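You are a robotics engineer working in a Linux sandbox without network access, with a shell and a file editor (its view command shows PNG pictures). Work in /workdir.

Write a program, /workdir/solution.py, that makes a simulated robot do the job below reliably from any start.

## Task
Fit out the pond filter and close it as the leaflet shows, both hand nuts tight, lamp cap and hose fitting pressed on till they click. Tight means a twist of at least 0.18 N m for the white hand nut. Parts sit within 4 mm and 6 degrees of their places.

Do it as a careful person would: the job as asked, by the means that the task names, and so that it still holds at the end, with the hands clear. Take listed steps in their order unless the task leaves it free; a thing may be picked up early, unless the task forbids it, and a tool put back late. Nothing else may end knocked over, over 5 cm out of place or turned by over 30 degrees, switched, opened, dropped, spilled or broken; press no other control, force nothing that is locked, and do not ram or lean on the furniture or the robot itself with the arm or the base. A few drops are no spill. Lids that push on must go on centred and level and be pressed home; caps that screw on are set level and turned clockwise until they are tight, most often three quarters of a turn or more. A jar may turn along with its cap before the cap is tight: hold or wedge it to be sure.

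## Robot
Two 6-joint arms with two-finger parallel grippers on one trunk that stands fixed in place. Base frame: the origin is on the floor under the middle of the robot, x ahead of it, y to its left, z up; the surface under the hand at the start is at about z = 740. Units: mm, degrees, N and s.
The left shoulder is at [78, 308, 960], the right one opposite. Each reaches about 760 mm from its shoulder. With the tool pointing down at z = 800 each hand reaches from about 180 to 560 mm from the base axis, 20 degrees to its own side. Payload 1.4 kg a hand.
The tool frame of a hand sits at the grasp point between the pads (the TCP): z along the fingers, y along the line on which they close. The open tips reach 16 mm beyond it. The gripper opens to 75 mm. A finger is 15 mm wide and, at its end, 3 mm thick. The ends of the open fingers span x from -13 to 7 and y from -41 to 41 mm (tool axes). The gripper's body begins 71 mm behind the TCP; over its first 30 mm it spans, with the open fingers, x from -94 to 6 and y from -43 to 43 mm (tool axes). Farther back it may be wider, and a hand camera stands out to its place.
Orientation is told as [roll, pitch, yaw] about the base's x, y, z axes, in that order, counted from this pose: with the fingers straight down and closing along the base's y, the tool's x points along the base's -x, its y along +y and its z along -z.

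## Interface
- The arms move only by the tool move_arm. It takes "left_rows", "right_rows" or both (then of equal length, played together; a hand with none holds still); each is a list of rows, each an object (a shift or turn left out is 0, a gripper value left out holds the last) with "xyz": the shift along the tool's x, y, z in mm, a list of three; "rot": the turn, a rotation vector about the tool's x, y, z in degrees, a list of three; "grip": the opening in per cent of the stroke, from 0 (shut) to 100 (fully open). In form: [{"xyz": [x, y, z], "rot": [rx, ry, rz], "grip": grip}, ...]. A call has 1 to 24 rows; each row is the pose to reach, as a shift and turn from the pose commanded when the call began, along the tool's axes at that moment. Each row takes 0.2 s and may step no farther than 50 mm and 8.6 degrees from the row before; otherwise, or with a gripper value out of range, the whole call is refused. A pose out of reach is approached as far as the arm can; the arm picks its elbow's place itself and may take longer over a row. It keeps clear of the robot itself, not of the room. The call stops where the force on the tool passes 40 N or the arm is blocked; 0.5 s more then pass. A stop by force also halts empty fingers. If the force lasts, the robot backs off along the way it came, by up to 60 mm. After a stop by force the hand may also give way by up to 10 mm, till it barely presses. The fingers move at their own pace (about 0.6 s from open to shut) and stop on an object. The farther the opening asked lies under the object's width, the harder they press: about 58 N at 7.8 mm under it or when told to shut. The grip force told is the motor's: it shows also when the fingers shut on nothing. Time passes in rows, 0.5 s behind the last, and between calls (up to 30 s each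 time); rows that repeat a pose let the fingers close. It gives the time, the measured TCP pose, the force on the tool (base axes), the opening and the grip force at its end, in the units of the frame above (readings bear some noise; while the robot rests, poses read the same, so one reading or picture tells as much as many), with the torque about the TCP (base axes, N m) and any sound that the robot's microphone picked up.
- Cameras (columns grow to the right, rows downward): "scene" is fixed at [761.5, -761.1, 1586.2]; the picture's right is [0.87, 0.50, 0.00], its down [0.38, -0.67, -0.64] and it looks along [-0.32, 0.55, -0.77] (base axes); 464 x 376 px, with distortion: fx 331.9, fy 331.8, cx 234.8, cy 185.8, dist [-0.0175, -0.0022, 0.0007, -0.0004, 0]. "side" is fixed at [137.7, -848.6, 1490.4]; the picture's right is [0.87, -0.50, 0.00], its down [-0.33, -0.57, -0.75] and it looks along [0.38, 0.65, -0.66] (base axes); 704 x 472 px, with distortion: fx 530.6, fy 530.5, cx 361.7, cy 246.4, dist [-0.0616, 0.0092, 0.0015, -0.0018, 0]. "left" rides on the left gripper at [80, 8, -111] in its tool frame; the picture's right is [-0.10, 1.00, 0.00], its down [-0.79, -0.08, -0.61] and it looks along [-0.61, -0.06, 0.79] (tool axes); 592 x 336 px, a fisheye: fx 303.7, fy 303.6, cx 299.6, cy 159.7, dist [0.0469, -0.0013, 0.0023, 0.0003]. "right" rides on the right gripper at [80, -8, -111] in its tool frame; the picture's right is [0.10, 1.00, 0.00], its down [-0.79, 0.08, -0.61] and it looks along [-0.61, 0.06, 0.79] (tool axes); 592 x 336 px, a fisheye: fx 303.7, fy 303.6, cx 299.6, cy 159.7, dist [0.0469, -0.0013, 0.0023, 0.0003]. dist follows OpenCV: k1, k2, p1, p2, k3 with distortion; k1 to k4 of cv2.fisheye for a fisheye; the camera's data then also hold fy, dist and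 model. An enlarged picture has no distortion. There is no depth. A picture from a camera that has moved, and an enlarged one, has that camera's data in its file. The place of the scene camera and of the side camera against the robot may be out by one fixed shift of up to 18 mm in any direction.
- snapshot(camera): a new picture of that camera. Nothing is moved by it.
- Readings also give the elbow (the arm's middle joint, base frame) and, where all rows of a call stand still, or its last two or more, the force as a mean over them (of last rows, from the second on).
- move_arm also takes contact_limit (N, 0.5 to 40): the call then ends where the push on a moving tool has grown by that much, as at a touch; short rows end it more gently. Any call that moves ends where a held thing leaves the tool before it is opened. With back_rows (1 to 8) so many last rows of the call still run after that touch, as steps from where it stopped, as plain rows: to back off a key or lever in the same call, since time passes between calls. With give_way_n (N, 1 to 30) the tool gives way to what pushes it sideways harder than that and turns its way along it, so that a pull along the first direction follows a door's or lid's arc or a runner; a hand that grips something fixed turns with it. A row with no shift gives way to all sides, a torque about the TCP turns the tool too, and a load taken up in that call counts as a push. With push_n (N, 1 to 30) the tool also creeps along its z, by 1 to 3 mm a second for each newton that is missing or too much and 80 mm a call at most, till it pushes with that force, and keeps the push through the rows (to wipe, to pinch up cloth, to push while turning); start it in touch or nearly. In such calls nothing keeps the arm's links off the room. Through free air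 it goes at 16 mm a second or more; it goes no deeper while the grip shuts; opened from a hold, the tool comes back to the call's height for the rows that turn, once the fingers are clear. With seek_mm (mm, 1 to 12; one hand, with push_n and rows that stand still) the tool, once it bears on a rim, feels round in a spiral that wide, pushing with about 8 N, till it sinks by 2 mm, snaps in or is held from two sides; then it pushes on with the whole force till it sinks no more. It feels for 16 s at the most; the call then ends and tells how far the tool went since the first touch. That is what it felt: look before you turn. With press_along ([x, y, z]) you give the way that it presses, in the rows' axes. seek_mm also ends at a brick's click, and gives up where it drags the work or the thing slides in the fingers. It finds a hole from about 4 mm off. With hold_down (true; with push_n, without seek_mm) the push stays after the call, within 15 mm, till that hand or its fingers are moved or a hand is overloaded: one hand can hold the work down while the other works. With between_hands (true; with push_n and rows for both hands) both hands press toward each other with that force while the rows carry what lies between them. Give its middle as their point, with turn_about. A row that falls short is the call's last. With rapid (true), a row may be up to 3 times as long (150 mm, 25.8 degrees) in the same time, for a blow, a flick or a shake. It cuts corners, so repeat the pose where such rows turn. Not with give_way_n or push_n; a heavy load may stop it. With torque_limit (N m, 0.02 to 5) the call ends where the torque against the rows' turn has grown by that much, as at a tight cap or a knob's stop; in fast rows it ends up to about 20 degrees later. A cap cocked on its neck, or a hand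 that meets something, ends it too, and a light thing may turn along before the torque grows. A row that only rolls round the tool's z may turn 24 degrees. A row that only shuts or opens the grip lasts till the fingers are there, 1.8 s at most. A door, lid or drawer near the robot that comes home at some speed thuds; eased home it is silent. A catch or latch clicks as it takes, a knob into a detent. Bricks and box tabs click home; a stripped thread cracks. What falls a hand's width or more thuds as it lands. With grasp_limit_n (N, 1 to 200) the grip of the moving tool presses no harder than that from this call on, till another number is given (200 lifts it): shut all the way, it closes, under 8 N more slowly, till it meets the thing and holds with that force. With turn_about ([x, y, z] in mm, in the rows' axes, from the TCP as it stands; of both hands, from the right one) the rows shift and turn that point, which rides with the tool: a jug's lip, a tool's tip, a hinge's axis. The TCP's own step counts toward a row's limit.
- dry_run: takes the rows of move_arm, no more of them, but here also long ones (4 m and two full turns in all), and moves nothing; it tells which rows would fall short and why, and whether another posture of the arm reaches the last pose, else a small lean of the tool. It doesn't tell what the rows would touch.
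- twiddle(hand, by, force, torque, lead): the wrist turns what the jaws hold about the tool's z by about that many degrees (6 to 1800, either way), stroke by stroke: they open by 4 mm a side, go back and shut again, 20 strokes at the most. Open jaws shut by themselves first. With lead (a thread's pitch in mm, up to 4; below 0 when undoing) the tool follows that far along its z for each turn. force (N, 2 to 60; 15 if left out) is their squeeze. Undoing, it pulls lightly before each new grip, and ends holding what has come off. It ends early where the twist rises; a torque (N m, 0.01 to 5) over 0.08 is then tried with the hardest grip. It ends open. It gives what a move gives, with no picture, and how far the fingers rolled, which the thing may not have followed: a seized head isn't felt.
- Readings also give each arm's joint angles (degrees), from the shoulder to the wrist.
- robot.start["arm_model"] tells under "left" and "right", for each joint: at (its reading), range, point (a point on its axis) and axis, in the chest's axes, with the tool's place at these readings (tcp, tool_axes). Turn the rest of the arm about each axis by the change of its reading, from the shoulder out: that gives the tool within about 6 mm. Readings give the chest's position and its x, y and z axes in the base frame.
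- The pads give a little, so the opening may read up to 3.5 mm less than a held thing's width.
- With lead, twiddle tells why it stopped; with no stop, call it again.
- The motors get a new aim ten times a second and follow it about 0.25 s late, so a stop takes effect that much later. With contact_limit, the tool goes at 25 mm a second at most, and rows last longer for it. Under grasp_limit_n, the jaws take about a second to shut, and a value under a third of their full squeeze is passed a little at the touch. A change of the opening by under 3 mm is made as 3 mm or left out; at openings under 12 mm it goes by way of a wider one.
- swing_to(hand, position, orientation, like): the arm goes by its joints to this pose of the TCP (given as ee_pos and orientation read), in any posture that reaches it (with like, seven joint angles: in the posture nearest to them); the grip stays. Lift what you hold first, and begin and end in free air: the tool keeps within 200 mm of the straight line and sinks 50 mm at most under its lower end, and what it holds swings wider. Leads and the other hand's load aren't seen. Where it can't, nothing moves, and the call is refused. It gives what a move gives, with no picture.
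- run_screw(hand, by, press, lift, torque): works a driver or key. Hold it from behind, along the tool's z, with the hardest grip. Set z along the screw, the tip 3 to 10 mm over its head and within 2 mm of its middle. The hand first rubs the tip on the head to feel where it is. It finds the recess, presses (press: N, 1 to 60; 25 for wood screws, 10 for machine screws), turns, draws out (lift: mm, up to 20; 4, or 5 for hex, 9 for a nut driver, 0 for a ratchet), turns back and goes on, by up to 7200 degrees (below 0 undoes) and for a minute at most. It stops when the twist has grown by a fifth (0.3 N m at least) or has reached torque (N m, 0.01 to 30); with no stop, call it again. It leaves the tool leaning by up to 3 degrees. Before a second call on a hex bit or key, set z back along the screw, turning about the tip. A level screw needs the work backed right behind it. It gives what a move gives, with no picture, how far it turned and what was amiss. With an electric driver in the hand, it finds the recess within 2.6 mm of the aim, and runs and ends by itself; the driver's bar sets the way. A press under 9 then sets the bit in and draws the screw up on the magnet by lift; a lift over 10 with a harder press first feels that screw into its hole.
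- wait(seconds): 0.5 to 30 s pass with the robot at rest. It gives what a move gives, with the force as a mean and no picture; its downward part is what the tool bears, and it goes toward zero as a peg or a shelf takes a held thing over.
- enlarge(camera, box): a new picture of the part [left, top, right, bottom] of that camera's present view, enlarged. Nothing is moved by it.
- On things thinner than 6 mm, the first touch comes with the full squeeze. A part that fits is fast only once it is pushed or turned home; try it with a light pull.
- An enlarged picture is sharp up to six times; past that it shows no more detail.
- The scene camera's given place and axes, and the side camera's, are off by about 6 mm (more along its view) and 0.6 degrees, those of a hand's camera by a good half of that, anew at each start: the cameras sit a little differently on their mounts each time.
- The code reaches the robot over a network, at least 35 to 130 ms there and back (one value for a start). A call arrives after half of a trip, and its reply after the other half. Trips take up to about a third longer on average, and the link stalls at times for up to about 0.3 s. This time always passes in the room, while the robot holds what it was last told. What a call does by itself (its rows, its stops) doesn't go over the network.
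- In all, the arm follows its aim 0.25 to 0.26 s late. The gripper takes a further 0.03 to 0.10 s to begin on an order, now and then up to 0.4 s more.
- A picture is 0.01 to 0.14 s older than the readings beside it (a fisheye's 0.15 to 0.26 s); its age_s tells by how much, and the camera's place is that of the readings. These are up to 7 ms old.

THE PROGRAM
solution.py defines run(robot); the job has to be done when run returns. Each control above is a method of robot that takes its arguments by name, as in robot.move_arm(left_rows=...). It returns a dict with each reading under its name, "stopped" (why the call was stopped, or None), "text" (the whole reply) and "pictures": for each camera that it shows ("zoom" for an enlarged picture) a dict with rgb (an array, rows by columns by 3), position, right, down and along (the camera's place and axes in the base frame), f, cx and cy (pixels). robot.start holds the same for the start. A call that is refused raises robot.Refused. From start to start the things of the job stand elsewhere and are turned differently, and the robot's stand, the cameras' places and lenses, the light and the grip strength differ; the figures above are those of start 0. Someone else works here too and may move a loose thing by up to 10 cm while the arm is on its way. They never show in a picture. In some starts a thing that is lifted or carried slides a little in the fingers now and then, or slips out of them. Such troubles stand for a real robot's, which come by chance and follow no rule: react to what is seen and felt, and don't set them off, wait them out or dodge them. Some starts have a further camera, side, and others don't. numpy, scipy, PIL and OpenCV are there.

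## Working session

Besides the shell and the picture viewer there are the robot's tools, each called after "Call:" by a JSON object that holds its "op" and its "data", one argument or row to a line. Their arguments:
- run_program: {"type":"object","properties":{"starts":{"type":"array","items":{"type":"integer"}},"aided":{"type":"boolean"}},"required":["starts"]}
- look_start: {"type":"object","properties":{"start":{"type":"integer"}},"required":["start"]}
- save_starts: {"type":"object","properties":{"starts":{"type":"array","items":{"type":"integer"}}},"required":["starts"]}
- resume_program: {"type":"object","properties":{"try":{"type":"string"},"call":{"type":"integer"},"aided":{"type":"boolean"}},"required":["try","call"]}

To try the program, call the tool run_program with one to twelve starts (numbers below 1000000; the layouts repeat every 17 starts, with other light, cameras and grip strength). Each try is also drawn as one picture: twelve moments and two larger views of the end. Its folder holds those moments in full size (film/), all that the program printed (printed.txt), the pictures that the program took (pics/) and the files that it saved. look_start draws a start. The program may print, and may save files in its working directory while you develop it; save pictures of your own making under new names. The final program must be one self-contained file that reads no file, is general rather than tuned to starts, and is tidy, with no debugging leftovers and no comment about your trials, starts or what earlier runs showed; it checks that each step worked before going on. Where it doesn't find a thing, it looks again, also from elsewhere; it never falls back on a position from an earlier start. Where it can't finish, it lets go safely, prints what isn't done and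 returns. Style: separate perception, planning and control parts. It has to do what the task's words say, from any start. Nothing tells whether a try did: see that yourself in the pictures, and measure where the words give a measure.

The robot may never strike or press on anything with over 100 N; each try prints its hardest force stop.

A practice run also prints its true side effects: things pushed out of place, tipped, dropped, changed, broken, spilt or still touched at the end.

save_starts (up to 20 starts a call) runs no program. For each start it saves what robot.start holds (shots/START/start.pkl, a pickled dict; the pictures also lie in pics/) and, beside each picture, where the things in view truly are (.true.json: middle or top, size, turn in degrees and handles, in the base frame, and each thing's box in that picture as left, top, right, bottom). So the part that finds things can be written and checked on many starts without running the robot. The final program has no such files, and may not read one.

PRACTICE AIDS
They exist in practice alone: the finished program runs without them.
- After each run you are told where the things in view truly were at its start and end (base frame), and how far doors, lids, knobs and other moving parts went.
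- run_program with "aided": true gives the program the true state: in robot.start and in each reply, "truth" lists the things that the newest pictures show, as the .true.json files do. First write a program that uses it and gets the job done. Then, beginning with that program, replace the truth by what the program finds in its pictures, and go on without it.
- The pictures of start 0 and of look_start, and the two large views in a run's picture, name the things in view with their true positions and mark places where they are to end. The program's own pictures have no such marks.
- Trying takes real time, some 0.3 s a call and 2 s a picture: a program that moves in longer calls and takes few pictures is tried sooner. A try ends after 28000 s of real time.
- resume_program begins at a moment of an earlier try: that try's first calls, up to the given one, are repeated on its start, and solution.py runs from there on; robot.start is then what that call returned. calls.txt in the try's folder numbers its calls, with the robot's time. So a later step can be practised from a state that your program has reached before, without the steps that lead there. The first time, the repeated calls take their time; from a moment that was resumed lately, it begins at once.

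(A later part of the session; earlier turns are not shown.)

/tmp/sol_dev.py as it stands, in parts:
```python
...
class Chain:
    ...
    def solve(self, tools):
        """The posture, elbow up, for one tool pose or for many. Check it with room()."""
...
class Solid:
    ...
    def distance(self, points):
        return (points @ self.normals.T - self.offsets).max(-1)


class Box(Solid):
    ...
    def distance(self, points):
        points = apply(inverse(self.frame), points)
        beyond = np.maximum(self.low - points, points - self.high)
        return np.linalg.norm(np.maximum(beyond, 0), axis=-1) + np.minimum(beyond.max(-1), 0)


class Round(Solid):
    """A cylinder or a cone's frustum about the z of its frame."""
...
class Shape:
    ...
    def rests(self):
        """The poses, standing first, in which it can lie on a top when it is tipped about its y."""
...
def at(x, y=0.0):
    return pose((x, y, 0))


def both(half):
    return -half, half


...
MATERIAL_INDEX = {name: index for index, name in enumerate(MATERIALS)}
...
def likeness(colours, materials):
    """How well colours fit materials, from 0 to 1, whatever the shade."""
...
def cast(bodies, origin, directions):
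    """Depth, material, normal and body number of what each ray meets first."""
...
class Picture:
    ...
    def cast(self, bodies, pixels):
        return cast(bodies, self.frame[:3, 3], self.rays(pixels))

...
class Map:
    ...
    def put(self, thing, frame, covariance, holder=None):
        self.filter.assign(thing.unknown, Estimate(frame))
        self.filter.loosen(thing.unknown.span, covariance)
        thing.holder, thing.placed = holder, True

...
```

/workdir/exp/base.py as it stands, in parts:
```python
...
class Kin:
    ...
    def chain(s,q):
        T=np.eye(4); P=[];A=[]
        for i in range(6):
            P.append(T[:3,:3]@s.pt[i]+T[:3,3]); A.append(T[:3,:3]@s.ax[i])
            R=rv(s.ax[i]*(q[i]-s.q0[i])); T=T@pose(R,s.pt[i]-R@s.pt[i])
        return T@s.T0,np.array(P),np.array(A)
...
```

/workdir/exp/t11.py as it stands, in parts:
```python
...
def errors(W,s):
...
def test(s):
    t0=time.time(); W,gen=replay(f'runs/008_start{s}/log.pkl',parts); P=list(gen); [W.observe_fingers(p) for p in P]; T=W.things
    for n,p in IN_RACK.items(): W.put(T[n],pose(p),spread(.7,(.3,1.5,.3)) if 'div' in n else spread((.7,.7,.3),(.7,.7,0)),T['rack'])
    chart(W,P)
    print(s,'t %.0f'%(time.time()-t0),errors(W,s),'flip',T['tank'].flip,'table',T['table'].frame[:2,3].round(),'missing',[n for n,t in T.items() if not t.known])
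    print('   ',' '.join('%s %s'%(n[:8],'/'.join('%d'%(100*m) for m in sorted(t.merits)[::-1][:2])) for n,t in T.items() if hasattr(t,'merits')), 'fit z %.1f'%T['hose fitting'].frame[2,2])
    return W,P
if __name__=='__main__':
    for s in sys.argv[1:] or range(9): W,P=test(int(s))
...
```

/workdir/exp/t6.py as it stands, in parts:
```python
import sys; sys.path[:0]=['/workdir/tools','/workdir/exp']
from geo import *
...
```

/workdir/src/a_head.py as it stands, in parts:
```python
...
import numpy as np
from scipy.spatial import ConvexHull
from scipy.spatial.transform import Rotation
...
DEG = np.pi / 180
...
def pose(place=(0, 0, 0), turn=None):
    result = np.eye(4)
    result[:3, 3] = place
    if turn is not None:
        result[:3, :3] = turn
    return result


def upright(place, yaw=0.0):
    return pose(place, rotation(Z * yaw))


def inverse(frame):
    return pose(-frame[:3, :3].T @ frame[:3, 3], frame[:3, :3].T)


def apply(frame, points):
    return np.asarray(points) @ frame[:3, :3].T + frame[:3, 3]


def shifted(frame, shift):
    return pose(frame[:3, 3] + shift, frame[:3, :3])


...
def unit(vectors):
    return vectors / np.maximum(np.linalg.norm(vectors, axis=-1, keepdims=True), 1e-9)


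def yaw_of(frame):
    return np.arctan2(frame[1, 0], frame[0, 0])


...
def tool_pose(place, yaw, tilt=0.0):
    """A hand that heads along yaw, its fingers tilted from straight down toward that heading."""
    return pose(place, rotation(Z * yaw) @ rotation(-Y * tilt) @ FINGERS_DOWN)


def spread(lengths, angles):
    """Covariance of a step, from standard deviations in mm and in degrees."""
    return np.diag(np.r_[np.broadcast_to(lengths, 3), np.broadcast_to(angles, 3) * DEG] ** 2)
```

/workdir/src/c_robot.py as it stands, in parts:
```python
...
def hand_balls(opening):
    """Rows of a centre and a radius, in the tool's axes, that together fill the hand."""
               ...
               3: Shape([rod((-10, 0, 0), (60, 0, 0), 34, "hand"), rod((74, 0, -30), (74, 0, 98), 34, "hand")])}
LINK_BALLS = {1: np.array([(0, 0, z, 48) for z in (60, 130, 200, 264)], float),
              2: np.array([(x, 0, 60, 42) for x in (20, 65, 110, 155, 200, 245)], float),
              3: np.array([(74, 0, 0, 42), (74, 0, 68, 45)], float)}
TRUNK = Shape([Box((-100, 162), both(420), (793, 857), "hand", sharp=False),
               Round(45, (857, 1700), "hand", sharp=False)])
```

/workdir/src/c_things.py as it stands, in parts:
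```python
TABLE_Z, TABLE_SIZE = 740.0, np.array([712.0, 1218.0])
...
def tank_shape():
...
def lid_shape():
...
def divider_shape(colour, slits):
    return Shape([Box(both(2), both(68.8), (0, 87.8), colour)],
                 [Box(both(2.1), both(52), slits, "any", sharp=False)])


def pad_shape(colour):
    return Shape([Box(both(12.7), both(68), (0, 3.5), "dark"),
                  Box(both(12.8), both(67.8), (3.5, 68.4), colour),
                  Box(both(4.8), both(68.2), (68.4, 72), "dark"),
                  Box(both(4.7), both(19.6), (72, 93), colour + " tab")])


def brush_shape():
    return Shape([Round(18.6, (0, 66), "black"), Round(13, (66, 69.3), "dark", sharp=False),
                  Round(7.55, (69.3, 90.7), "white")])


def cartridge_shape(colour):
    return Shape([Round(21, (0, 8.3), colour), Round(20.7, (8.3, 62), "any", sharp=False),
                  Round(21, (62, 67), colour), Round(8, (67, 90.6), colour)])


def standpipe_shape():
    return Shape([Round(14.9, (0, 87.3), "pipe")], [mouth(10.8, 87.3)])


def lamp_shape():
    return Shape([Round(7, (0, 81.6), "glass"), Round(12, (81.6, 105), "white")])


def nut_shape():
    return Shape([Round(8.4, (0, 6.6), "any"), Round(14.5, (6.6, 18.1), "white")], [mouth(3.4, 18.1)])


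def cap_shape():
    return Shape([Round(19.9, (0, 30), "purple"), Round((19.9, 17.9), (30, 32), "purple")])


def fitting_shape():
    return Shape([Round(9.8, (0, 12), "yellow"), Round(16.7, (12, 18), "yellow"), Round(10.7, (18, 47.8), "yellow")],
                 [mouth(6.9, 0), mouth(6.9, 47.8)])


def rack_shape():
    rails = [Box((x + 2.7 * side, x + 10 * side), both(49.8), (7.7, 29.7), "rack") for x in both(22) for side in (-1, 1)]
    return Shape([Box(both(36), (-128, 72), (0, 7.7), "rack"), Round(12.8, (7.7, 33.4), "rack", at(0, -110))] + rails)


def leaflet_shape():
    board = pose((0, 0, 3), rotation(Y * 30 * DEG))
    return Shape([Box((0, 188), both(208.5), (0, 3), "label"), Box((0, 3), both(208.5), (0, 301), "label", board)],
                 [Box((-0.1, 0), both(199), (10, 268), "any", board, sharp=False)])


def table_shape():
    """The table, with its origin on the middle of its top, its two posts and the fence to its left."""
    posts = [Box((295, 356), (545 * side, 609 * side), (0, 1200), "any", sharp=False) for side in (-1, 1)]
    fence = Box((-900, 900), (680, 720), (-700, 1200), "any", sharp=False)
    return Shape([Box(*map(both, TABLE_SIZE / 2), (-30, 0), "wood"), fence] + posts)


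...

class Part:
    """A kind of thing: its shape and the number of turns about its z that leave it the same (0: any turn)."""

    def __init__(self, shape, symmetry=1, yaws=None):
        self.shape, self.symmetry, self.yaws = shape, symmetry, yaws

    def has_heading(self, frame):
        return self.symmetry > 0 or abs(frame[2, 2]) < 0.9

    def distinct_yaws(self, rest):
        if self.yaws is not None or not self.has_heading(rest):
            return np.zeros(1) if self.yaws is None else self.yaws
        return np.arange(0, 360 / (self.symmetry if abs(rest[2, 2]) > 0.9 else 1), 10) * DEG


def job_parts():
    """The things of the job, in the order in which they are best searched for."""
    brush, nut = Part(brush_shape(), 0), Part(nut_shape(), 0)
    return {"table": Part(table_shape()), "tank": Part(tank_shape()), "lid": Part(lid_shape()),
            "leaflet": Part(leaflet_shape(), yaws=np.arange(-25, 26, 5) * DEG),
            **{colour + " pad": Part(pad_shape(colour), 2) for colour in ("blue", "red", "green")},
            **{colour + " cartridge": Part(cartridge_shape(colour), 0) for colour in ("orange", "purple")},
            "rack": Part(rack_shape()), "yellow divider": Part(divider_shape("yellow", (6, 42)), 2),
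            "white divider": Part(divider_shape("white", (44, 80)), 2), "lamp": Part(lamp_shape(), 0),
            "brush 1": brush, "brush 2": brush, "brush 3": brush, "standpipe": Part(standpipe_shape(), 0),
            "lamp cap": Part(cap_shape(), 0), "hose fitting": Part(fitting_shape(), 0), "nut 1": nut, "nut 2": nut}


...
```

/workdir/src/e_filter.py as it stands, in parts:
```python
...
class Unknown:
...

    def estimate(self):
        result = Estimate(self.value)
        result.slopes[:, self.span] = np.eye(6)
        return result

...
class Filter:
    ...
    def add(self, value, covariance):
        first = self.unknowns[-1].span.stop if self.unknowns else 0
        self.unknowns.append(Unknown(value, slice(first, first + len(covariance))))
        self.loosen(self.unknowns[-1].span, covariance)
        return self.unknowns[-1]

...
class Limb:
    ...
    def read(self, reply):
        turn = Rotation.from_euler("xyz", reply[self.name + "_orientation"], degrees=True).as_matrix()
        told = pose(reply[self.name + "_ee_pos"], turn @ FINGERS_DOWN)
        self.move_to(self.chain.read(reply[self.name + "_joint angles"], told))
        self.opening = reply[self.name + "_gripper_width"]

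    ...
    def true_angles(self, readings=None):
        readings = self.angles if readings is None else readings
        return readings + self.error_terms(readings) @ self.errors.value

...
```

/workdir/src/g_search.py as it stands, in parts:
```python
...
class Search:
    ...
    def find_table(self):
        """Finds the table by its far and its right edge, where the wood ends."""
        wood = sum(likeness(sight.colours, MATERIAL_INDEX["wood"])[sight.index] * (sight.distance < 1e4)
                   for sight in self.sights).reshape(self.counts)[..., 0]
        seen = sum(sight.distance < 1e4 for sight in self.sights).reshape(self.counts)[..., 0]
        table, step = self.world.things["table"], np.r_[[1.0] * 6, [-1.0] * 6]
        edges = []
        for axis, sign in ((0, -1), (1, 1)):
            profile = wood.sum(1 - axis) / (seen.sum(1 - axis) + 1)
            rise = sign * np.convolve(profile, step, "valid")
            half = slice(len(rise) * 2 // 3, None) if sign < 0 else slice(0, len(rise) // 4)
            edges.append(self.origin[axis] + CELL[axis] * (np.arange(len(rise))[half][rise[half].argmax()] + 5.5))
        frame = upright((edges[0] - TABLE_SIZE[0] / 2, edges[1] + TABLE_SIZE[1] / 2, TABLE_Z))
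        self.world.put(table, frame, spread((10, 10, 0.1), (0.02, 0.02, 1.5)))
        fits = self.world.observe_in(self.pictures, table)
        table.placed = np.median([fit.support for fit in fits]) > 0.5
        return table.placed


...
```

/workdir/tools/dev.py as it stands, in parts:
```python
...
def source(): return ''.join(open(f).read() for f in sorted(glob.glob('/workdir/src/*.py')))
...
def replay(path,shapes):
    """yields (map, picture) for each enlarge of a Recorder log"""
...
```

```bash
cd /workdir; python - <<'E'
s=open('src/g_search.py').read()
a=s.index('        wood = sum(likeness'); b=s.index('        table, step =')
s=s[:a]+'''        wood = sum(likeness(sight.colours, MATERIAL_INDEX["wood"])[sight.index] * sight.weight
                   for sight in self.sights).reshape(self.counts)[..., 0]
        seen = sum(sight.weight for sight in self.sights).reshape(self.counts)[..., 0]
'''+s[b:]
open('src/g_search.py','w').write(s)

s=open('src/c_things.py').read()
a=s.index('class Part:')
s=s[:a]+'''# Where the fingers may close on a part: a point, the heading of the hand, the width and a cost.
Hold = collections.namedtuple("Hold", "point yaw width cost")


class Part:
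    """A kind of thing. Its symmetry is the number of turns about its z that leave it the same (0: any)."""

    def __init__(self, shape, symmetry=1, holds=(), squeeze=40, yaws=None):
        self.shape, self.symmetry, self.holds, self.squeeze, self.yaws = shape, symmetry, holds, squeeze, yaws
        self.twins = np.array([upright((0, 0, 0), yaw) for yaw in np.arange(0, 360, 360 / (symmetry or 24)) * DEG])

    def has_heading(self, frame):
        return self.symmetry > 0 or abs(frame[2, 2]) < 0.9

    def distinct_yaws(self, rest, step=10):
        if self.yaws is not None or not self.has_heading(rest):
            return np.zeros(1) if self.yaws is None else self.yaws
        return np.arange(0, 360 / (self.symmetry if abs(rest[2, 2]) > 0.9 else 1), step) * DEG


def on_axis(*rows):
    return [Hold((0, 0, z), 0, width, cost) for z, width, cost in rows]


def job_parts():
    """The things of the job, in the order in which they are best searched for."""
    across = 90 * DEG
    tab = [Hold((0, 0, 85), across, 10, 0), Hold((0, 0, 85), 0, 40, 0.5)]
    edge = [Hold((0, y, 78), across, 4, abs(y) / 25) for y in (-30, 0, 30)]
    handle = [Hold((x, 0, 19), yaw, 15, abs(x) / 12) for x in (-18, 0, 18) for yaw in (0, np.pi)]
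    cage = on_axis((82, 16, 0), (52, 42, 1.5))
    brush = Part(brush_shape(), 0, on_axis((83, 15, 0)))
    nut = Part(nut_shape(), 0, on_axis((14.5, 29, 0)))
    return {"table": Part(table_shape()), "tank": Part(tank_shape()), "lid": Part(lid_shape(), 1, handle, 58),
            "leaflet": Part(leaflet_shape(), yaws=np.arange(-25, 26, 5) * DEG),
            **{colour + " pad": Part(pad_shape(colour), 2, tab) for colour in ("blue", "red", "green")},
            **{colour + " cartridge": Part(cartridge_shape(colour), 0, cage) for colour in ("orange", "purple")},
            "rack": Part(rack_shape()), "yellow divider": Part(divider_shape("yellow", (6, 42)), 2, edge),
            "white divider": Part(divider_shape("white", (44, 80)), 2, edge),
            "lamp": Part(lamp_shape(), 0, on_axis((99, 24, 0))),
            "brush 1": brush, "brush 2": brush, "brush 3": brush,
            "standpipe": Part(standpipe_shape(), 0, on_axis((78, 30, 0), (55, 30, 1), (33, 30, 1), (10, 30, 1))),
            "lamp cap": Part(cap_shape(), 0, on_axis((20, 40, 0), (13, 40, 0.5))),
            "hose fitting": Part(fitting_shape(), 0, on_axis((33, 22, 0), (15, 34, 1), (4, 20, 1))),
            "nut 1": nut, "nut 2": nut}


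IN_RACK = {"yellow divider": (-22, 0, 7.7), "white divider": (22, 0, 7.7), "lamp": (0, -110, 7.7)}
'''
open('src/c_things.py','w').write(s)
s=open('src/c_robot.py').read()
s=s.replace("for z in (60, 130, 200, 264)]","for z in (140, 200, 264)]")
s=s.replace('''               Round(45, (857, 1700), "hand", sharp=False)])''','''               Round(45, (857, 1700), "hand", sharp=False)]
              + [Round(55, (857, 965), "hand", at(60, y), sharp=False) for y in both(300)])''')
open('src/c_robot.py','w').write(s)
E
cat > src/h_plan.py <<'E'


# ======================================================================================
# Planning: free space and paths
# ======================================================================================

JOINT_ROOM = 3.5 * DEG


class Space:
    """Tells how far an arm, with what it carries, keeps clear of everything else."""

    FAR = 40.0

    def __init__(self, world, limb, opening=None, without=(), loaded=True, alone=False):
        self.limb, self.chain = limb, limb.chain
        self.balls = hand_balls(round(limb.opening if opening is None else opening))
        self.bodies = [(TRUNK, np.eye(4))]
        for thing in world.things.values():
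            if thing.holder is limb and loaded:
                cloud = apply(thing.unknown.value, thing.shape.cloud)
                self.balls = np.vstack([self.balls, np.c_[cloud, np.ones(len(cloud))]])
            elif thing.known and thing.holder is not limb and thing not in without:
                self.bodies.append((thing.shape, thing.frame))
        self.bodies += [body for other in world.limbs.values() if other is not limb and not alone
                        for body in other.bodies()]

    def clearance(self, postures):
        frames = self.chain.frames(np.reshape(postures, (-1, 6)))
        groups = {6: self.balls, **LINK_BALLS}
        radii = np.tile(np.concatenate([balls[:, 3] for balls in groups.values()]), len(frames))
        centres = np.concatenate([balls[:, :3] @ frames[:, k, :3, :3].swapaxes(1, 2) + frames[:, k, None, :3, 3]
                                  for k, balls in groups.items()], axis=1).reshape(-1, 3)
        gaps = np.full(len(centres), self.FAR)
        reach = (radii + self.FAR)[:, None]
        lows, highs = (centres - reach).T.copy(), (centres + reach).T.copy()
        for shape, frame in self.bodies:
            corners = apply(frame, shape.corners)
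            near = np.ones(len(centres), bool)
            for axis in range(3):
                near &= (lows[axis] < corners[:, axis].max()) & (highs[axis] > corners[:, axis].min())
            if near.any():
                gaps[near] = np.minimum(gaps[near], shape.distance(apply(inverse(frame), centres[near])) - radii[near])
        return gaps.reshape(len(frames), -1).min(1).reshape(np.shape(postures)[:-1])

    def travel(self, starts, ends):
        """About how far the parts of the arm move between postures."""
        return np.linalg.norm((np.asarray(ends) - starts) * (520, 480, 420, 330, 260, 170), axis=-1)

    def path(self, goal, wanted=26.0):
        """Postures that lead from the present one to the goal through free air, or None."""
        ends = np.array([self.limb.true_angles(), goal])
        at_ends = np.minimum(self.clearance(ends) - 1.5, wanted)

        def is_free(start, end):
            postures = np.linspace(start, end, int(self.travel(start, end) / 14) + 2)
            needed = (at_ends + 0.25 * np.maximum(self.travel(ends, postures[:, None]) - 10, 0)).min(1)
            return (self.clearance(postures) > np.minimum(needed, wanted)).all()

        if is_free(*ends):
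            return [goal]
        nodes = np.vstack([self.raised(ends[0]), self.raised(ends[1]), roaming_postures(self.limb)[:150]])
        nodes = np.vstack([ends, nodes[self.clearance(nodes) > 0.7 * wanted]])
        lengths = self.travel(nodes[:, None], nodes) + 40
        checked = set()
        for _ in range(250):
            route = cheapest_route(lengths)
            if route is None:
                return None
            for a, b in zip(route, route[1:]):
                if (a, b) not in checked and not is_free(nodes[a], nodes[b]):
                    lengths[a, b] = lengths[b, a] = np.inf
                    break
                checked.add((a, b))
            else:
                return list(nodes[route[1:]])
        return None

    def raised(self, posture):
        """Postures above the given one and drawn back from it."""
        tool = self.chain.tool(posture)
        inward = unit((self.chain.base - tool[:3, 3]) * (1, 1, 0))
        tools = [shifted(tool, up * Z + back * inward) for up in (25, 60, 110, 170, 230) for back in (0, 40, 110)]
        lifted = [posture - np.array([0, shoulder, 0, wrist, 0, 0]) * DEG for shoulder in (6, 14, 25) for wrist in (0, -12)]
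        postures = np.vstack([self.chain.solve(np.array(tools)), lifted])
        return postures[self.limb.room(postures) > JOINT_ROOM]


def cheapest_route(costs):
    """The nodes from node 0 to node 1, or None."""
    totals, before = dijkstra(costs, indices=0, return_predecessors=True)
    route = [1]
    while np.isfinite(totals[1]) and route[0] != 0:
        route.insert(0, before[route[0]])
    return route if route[0] == 0 else None


@functools.lru_cache(maxsize=2)
def roaming_postures(limb):
    """Postures spread over the air above the table, to pass through or to look from."""
    rng, tools = np.random.default_rng(1), []
    for _ in range(9000):
        place = rng.uniform((190, -560, 880), (680, 560, 1130))
        outward = np.arctan2(*(place - limb.chain.base)[1::-1])
        tools.append(tool_pose(place, outward + rng.uniform(-95, 95) * DEG, rng.uniform(-25, 55) * DEG))
    postures = limb.chain.solve(np.array(tools))
    return postures[(limb.chain.room(postures) > 9 * DEG) & (abs(postures[:, 0]) < 75 * DEG)]


def viewpoint(world, limb, points, hidden=(), keep_off=(), unlike=(), distance=260.0):
    """A posture from which the hand's camera sees the points well, and not along the directions given."""
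    postures = np.vstack([limb.true_angles(), roaming_postures(limb)])
    cameras = limb.chain.tool(postures) @ limb.mount.value
    middle = np.mean(points, axis=0)
    rays = middle - cameras[:, :3, 3]
    right, down, along = np.einsum("na,nab->bn", unit(rays), cameras[:, :3, :3])
    space = Space(world, limb)
    space.bodies += keep_off
    costs = (2 * np.log(np.linalg.norm(rays, axis=1) / distance) ** 2 + space.travel(postures[0], postures) / 2500
             + 1.5 * right ** 2 + 3 * (down + 0.15) ** 2 + 2 * (unit(rays)[:, 2] + 0.7) ** 2
             + sum(2.5 * np.maximum(unit(rays) @ unit(way), 0.1) ** 2 + (unit(rays) @ unit(way)) ** 2 for way in unlike))
    costs[(along < 0.5) | (abs(right) > 0.65) | (abs(down) > 0.4)] = np.inf
    some = np.argsort(costs)[:400]
    some = some[np.isfinite(costs[some]) & (space.clearance(postures[some]) > 30)][:50]
    bodies = [(thing.shape, thing.frame) for thing in world.things.values() if thing.known and thing not in hidden]
    bodies += [body for other in world.limbs.values() if other is not limb for body in other.bodies()]
    for k in some:
        rays = points - cameras[k, :3, 3]
        own = [(limb.bodies()[0][0], cameras[k] @ inverse(limb.mount.value))]
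        depth = cast(own + bodies, cameras[k, :3, 3], unit(rays))[0]
        costs[k] += 5 * np.mean(depth < np.linalg.norm(rays, axis=1) - 4)
    return postures[some[np.argsort(costs[some])[:4]]]


# ======================================================================================
# Planning: grasps and transfers
# ======================================================================================

PAD_MIDDLE = np.array([-2.0, 0.0, 6.0])
GAP = 5.0

Grasp = collections.namedtuple("Grasp", "tool width cost")
# Where a thing can be taken or left: its pose, and how far it goes straight up from there to be free.
Station = collections.namedtuple("Station", "frame lift holder")
Leg = collections.namedtuple("Leg", "limb grasp tool destination")


@functools.lru_cache(maxsize=None)
def grasps_of(part):
    """The hand's poses, in the part's frame, in which nothing but the pads touches the part."""
    result = []
    for hold in part.holds:
        balls = hand_balls(hold.width + 6)
        for tilt in np.arange(-180, 180, 7.5) * DEG:
            for retreat in (0, 1.5, 3, 5):
                tool = tool_pose(hold.point, hold.yaw, tilt) @ pose(-PAD_MIDDLE - retreat * Z)
                if (part.shape.distance(apply(tool, balls[:, :3])) - balls[:, 3]).min() > 2:
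                    result.append(Grasp(tool, hold.width, hold.cost + retreat / 4))
                    break
    return result


def strain(limb, postures, tools):
    """How awkward postures are for exact work; infinite where the arm can't take them."""
    room = limb.room(postures)
    lean = np.arccos(np.clip(-tools[..., 2, 2], -1, 1))
    costs = (lean / (32 * DEG)) ** 2 + (postures[..., 4] / (55 * DEG)) ** 2 + np.maximum(0, 1.5 - room / (10 * DEG))
    return np.where(room > JOINT_ROOM, costs + 0.3 * (postures[..., 5] / (100 * DEG)) ** 2, np.inf)


class Access:
    """What each grasp costs an arm at a station. Until it is checked, only the arm's reach counts."""

    def __init__(self, world, limb, thing, station, grasps):
        self.world, self.limb, self.thing, self.station, self.grasps = world, limb, thing, station, grasps
        self.tools = station.frame @ thing.part.twins @ np.array([grasp.tool for grasp in grasps])[:, None]
        self.all_costs = self.reach(0) + 0.3 * self.reach(station.lift)
        lowest = (self.tools[..., 2, :] @ np.array([(87, 0, -120, 1), (-94, 42, -80, 1), (-94, -42, -80, 1)]).T).min(-1)
        self.all_costs[lowest < TABLE_Z + 15] = np.inf
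        self.checked = False

    def lifted(self, tools, height):
        return tools + np.multiply.outer(height, pose(Z) - np.eye(4))

    def reach(self, height):
        tools = self.lifted(self.tools, height)
        return strain(self.limb, self.limb.chain.solve(tools), tools)

    @property
    def costs(self):
        return self.all_costs.min(1)

    def tool(self, number):
        return self.tools[number, self.all_costs[number].argmin()]

    def check(self):
        self.checked = True
        ranks = self.all_costs.argsort(1).argsort(1)
        self.all_costs[(ranks >= 9) | (self.all_costs > self.all_costs.min() + 14)] = np.inf
        heights = np.linspace(0, self.station.lift, int(self.station.lift / 14) + 2)
        widths = np.array([grasp.width for grasp in self.grasps])
        for width, gap in itertools.product(set(widths), (GAP, 0)):
            chosen = np.isfinite(self.all_costs) & (widths == width)[:, None]
            if chosen.any():
                space = Space(self.world, self.limb, width + 2 * gap, [self.thing], loaded=False, alone=True)
                gaps = space.clearance(self.limb.chain.solve(self.lifted(self.tools[chosen][:, None], heights)))
                tight = np.maximum(0, 1 - gaps.min(1) / 9) * 3 + np.maximum(0, 1 - gaps[:, -1] / 20) * 2
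                self.all_costs[chosen] += np.where((gaps.min(1) > 1.5) & (gaps[:, -1] > 6), tight / 2, np.inf)
        return self


def free_spots(world, thing, rest_numbers):
    """Stations on the table, away from its edges and from other things."""
    table, shape = world.things["table"], thing.shape
    half = TABLE_SIZE / 2 - 45
    places = apply(table.frame, np.mgrid[-half[0]:half[0]:15, -half[1]:half[1]:15, 0:1].reshape(3, -1).T)
    bodies = [(other.shape, other.frame) for other in world.things.values()
              if other.known and other not in (thing, table)] + [(TRUNK, np.eye(4))]

    def room(points):
        return np.min([body.distance(apply(inverse(frame), points)) for body, frame in bodies], axis=0)

    reaches = np.array([np.linalg.norm((places - limb.chain.base)[:, :2], axis=1) for limb in world.limbs.values()])
    rooms = np.minimum(room(places + 10 * Z), room(places + 100 * Z))
    stations = []
    for reach in (reaches.max(0), *reaches):
        merits = np.minimum(rooms, shape.radius + 25) - abs(reach - 360) / 8
        for _ in range(5):
            place = places[merits.argmax()]
            merits[np.linalg.norm(places - place, axis=1) < 60] = -np.inf
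            for rest in (shape.rests[number] for number in rest_numbers):
                centred = shifted(rest, -apply(rest, shape.centre) * (1, 1, 0))
                for yaw in thing.part.distinct_yaws(rest, 30):
                    frame = upright(place, yaw) @ centred
                    if room(apply(frame, shape.cloud)).min() > 18:
                        stations.append(Station(frame, 45, None))
    return stations


def first_leg(world, thing, source, target, extra=(), banned=()):
    """The first move of the cheapest way from source to target, if need be with rests between. Or None."""
    grasps = grasps_of(thing.part)
    limbs = list(world.limbs.values())
    own_costs = np.tile([grasp.cost + 5.0 for grasp in grasps], len(limbs))
    stations, accesses, best = [source, target], [], (np.inf, None)
    lying = abs(source.frame[2, 2] - 1) > 0.1
    for widen in (list, lambda: [*extra, *free_spots(world, thing, range(min(2, len(thing.shape.rests)) if lying else 1))]):
        stations += widen()
        accesses += [[Access(world, limb, thing, station, grasps) for limb in limbs] for station in stations[len(accesses):]]
        for _ in range(60):
            costs = np.array([np.concatenate([access.costs for access in row]) for row in accesses])
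            costs[0, list(banned)] = np.inf
            legs = np.array([(costs + row + own_costs).min(1) for row in costs])
            route = cheapest_route(legs)
            if route is None:
                break
            choices = [(costs[a] + costs[b] + own_costs).argmin() for a, b in zip(route, route[1:])]
            needed = [accesses[k][choice // len(grasps)] for choice, *pair in zip(choices, route, route[1:]) for k in pair]
            if all(access.checked for access in needed):
                number = choices[0] % len(grasps)
                best = (legs[route[:-1], route[1:]].sum(),
                        Leg(needed[0].limb, grasps[number], needed[0].tool(number), stations[route[1]]))
                thing.route = [(limbs[c // len(grasps)].name, stations[k].frame[:3, 3].round(),
                                round(np.degrees(np.arccos(-accesses[k][c // len(grasps)].tool(c % len(grasps))[2, 2]))))
                               for c, k in zip(choices, route[1:])], round(best[0], 1)
                break
            for access in needed:
                if not access.checked:
                    access.check()
        if best[0] < 11:
            break
    return best[1]
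E
python - <<'E'
s=open('/workdir/src/a_head.py').read()
s=s.replace("from scipy.spatial import ConvexHull","from scipy.sparse.csgraph import dijkstra\nfrom scipy.spatial import ConvexHull")
open('/workdir/src/a_head.py','w').write(s)
s=open('/workdir/src/e_filter.py').read()
s=s.replace('''    def estimate(self):
        angles = self.true_angles()''','''    def room(self, postures):
        return self.chain.room(postures - self.errors.value[:6])

    def estimate(self):
        angles = self.true_angles()''')
open('/workdir/src/e_filter.py','w').write(s)
E
cat > exp/t13.py <<'E'
import sys; sys.path[:0]=['/workdir/exp']
from t11 import *
import os
def mapped(s):
    f=f'/tmp/map{s}.pkl'
    W,gen=replay(f'runs/008_start{s}/log.pkl',parts)
    if not os.path.exists(f):
        V,P=test(s); pickle.dump(({n:t.frame for n,t in V.things.items()},{n:l.errors.value for n,l in V.limbs.items()}),open(f,'wb'))
    F,E=pickle.load(open(f,'rb')); list(gen)
    for n in F: W.put(W.things[n],F[n],spread(1,.2))
    for n in E: W.limbs[n].errors.value=E[n]
    return W
SEATS=[('yellow divider','tank',(-64,0,9),113),('white divider','tank',(41,0,9),113),('brush 1','tank',(-95,45,9),113),('brush 2','tank',(-95,-45,9),113),('brush 3','tank',(-95,0,9),113),
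 ('blue pad','tank',(-44.5,0,9),113),('red pad','tank',(-11.5,0,9),113),('green pad','tank',(21.5,0,9),113),('standpipe','tank',(84,0,9),113),('purple cartridge','tank',(84,45,9),113),('orange cartridge','tank',(84,-45,9),113),
 ('lid','tank',(0,0,108),34),('nut 1','tank',(142,0,113),30),('nut 2','tank',(-142,0,113),30),('lamp','tank',(84,0,31.4),105),('hose fitting','tank',(-95,0,108),28),('lamp cap','tank',(84,0,113),38)]
if __name__=='__main__':
  for s in map(int,sys.argv[1:]):
    W=mapped(s); T=W.things; print('== start',s,T['tank'].frame[:2,3],yaw_of(T['tank'].frame)/DEG)
    for n,h,p,lift in SEATS:
        t0=time.time(); t=T[n]; tg=Station(T[h].frame@pose(p),lift,T[h])
        extra=[Station(T[h].frame@upright((0,0,108),a*DEG),34,T[h]) for a in range(0,360,15) if abs(np.sin(a*DEG))>.7] if n=='lid' else []
        t.route=None; leg=first_leg(W,t,Station(t.frame,45,None),tg,extra)
        print(' %-16s'%n,t.frame[:2,3].round(),'%.1fs'%(time.time()-t0),t.route)
        W.put(t,pose(p),spread(1,.2),T[h])
E
(python exp/t13.py 0 > /tmp/o1 2>&1 &  python exp/t13.py 4 > /tmp/o2 2>&1; wait); cat /tmp/o1 /tmp/o2 | sed 's/np.float64//g; s/array//g'| cut -c1-190
```

```text
0 t 22 gauge 12 mm -1.0 deg, resid max 1.3, yaw max 1.4 flip [0.89 1.  ] table [542. -60.] missing []
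    tank 83/81 lid 93/91 leaflet 94/93 blue pad 65/52 red pad 80/80 green pa 85/85 orange c 81 purple c 78 rack 74/70 brush 1 83/77 brush 2 77/69 brush 3 69 standpip 85 lamp cap 89/18 hose f
== start 0 [521.65 -64.46] -108.8576770225507
 yellow divider   [277.   8.] 0.1s ([('left', ([542.,  -4., 748.]), 30)], (8.6))
 white divider    [319.  21.] 0.1s ([('right', ([ 508., -103.,  748.]), 15)], (6.1))
 brush 1          [499. 293.] 0.4s ([('left', ([595.,  11., 748.]), 45)], (11.4))
 brush 2          [560. 414.] 0.3s ([('left', ([510.,  40., 748.]), 22)], (7.7))
 brush 3          [373. 348.] 0.3s ([('left', ([552.,  25., 748.]), 30)], (8.8))
 blue pad         [684. 260.] 0.5s ([('left', ([554., 351., 740.]), 52), ('left', ([536., -22., 748.]), 37)], (23.4))
 red pad          [332. 199.] 0.1s ([('right', ([525., -54., 748.]), 30)], (8.1))
 green pad        [533. 227.] 0.5s ([('left', ([400., 129., 740.]), 8), ('right', ([515., -85., 748.]), 22)], (13.1))
 standpipe        [506. 168.] 2.6s ([('left', ([ 495., -144.,  748.]), 45)], (10.4))
 purple cartridge [380. 439.] 1.7s ([('left', ([311., 175., 740.]), 0), ('right', ([ 537., -158.,  748.]), 22)], (11.6))
 orange cartridge [404. 262.] 2.2s ([('left', ([ 230., -123.,  740.]), 8), ('right', ([ 452., -129.,  748.]), 7)], (10.4))
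 lid              [ 433. -359.] 0.8s ([('right', ([ 220., -618.,  740.]), 0), ('right', ([522., -64., 847.]), 22)], (13.0))
 nut 1            [ 478. -486.] 0.2s ([('right', ([ 476., -199.,  852.]), 0)], (8.1))
 nut 2            [ 409. -517.] 1.0s ([('right', ([568.,  70., 852.]), 52)], (17.0))
 lamp             [328. -91.] 0.4s None
 hose fitting     [ 349. -194.] 1.4s ([('right', ([553.,  25., 847.]), 67)], (15.3))
 lamp cap         [ 641. -549.] 0.2s ([('right', ([ 495., -144.,  852.]), 37)], (10.4))
4 t 22 gauge 14 mm -0.9 deg, resid max 1.8, yaw max 1.1 flip [1.   0.86] table [544.  38.] missing []
    tank 86/79 lid 91/90 leaflet 96/80 blue pad 76/55 red pad 84/82 green pa 72/70 orange c 83 purple c 83/15 rack 77/76 brush 1 88/80 brush 2 80/80 brush 3 80 standpip 88/30 lamp cap 88 hos
== start 4 [465.16  25.2 ] -87.08831301284165
 yellow divider   [269.  36.] 0.1s ([('left', ([462.,  89., 748.]), 7)], (5.6))
 white divider    [313.  34.] 0.1s ([('right', ([467., -16., 748.]), 22)], (6.5))
 brush 1          [267. 172.] 0.2s ([('left', ([505., 122., 748.]), 15)], (7.1))
 brush 2          [443. 347.] 0.4s ([('left', ([415., 118., 749.]), 7)], (5.8))
 brush 3          [649. 363.] 0.4s ([('left', ([460., 120., 748.]), 30)], (8.6))
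 blue pad         [311. 423.] 0.1s ([('left', ([463.,  70., 748.]), 15)], (7.3))
 red pad          [451. 252.] 0.1s ([('left', ([465.,  37., 748.]), 15)], (5.9))
 green pad        [451. 512.] 0.1s ([('left', ([466.,   4., 748.]), 22)], (7.9))
 standpipe        [588.  32.] 0.8s ([('left', ([469., -59., 748.]), 30)], (7.9))
 purple cartridge [749. 414.] 0.3s ([('left', ([514., -56., 748.]), 60)], (17.3))
 orange cartridge [579. 255.] 0.8s ([('left', ([425., -61., 749.]), 22)], (7.8))
 lid              [ 463. -233.] 1.2s ([('right', ([466.,  25., 847.]), 22), ('left', ([466.,  25., 847.]), 15)], (13.0))
 nut 1            [ 475. -361.] 0.5s ([('right', ([ 473., -117.,  852.]), 0)], (8.3))
 nut 2            [ 690. -399.] 0.2s None
 lamp             [287. -75.] 0.7s None
 hose fitting     [646. -68.] 2.4s None
 lamp cap         [ 612. -438.] 0.9s ([('right', ([470., -59., 852.]), 22)], (7.8))
```

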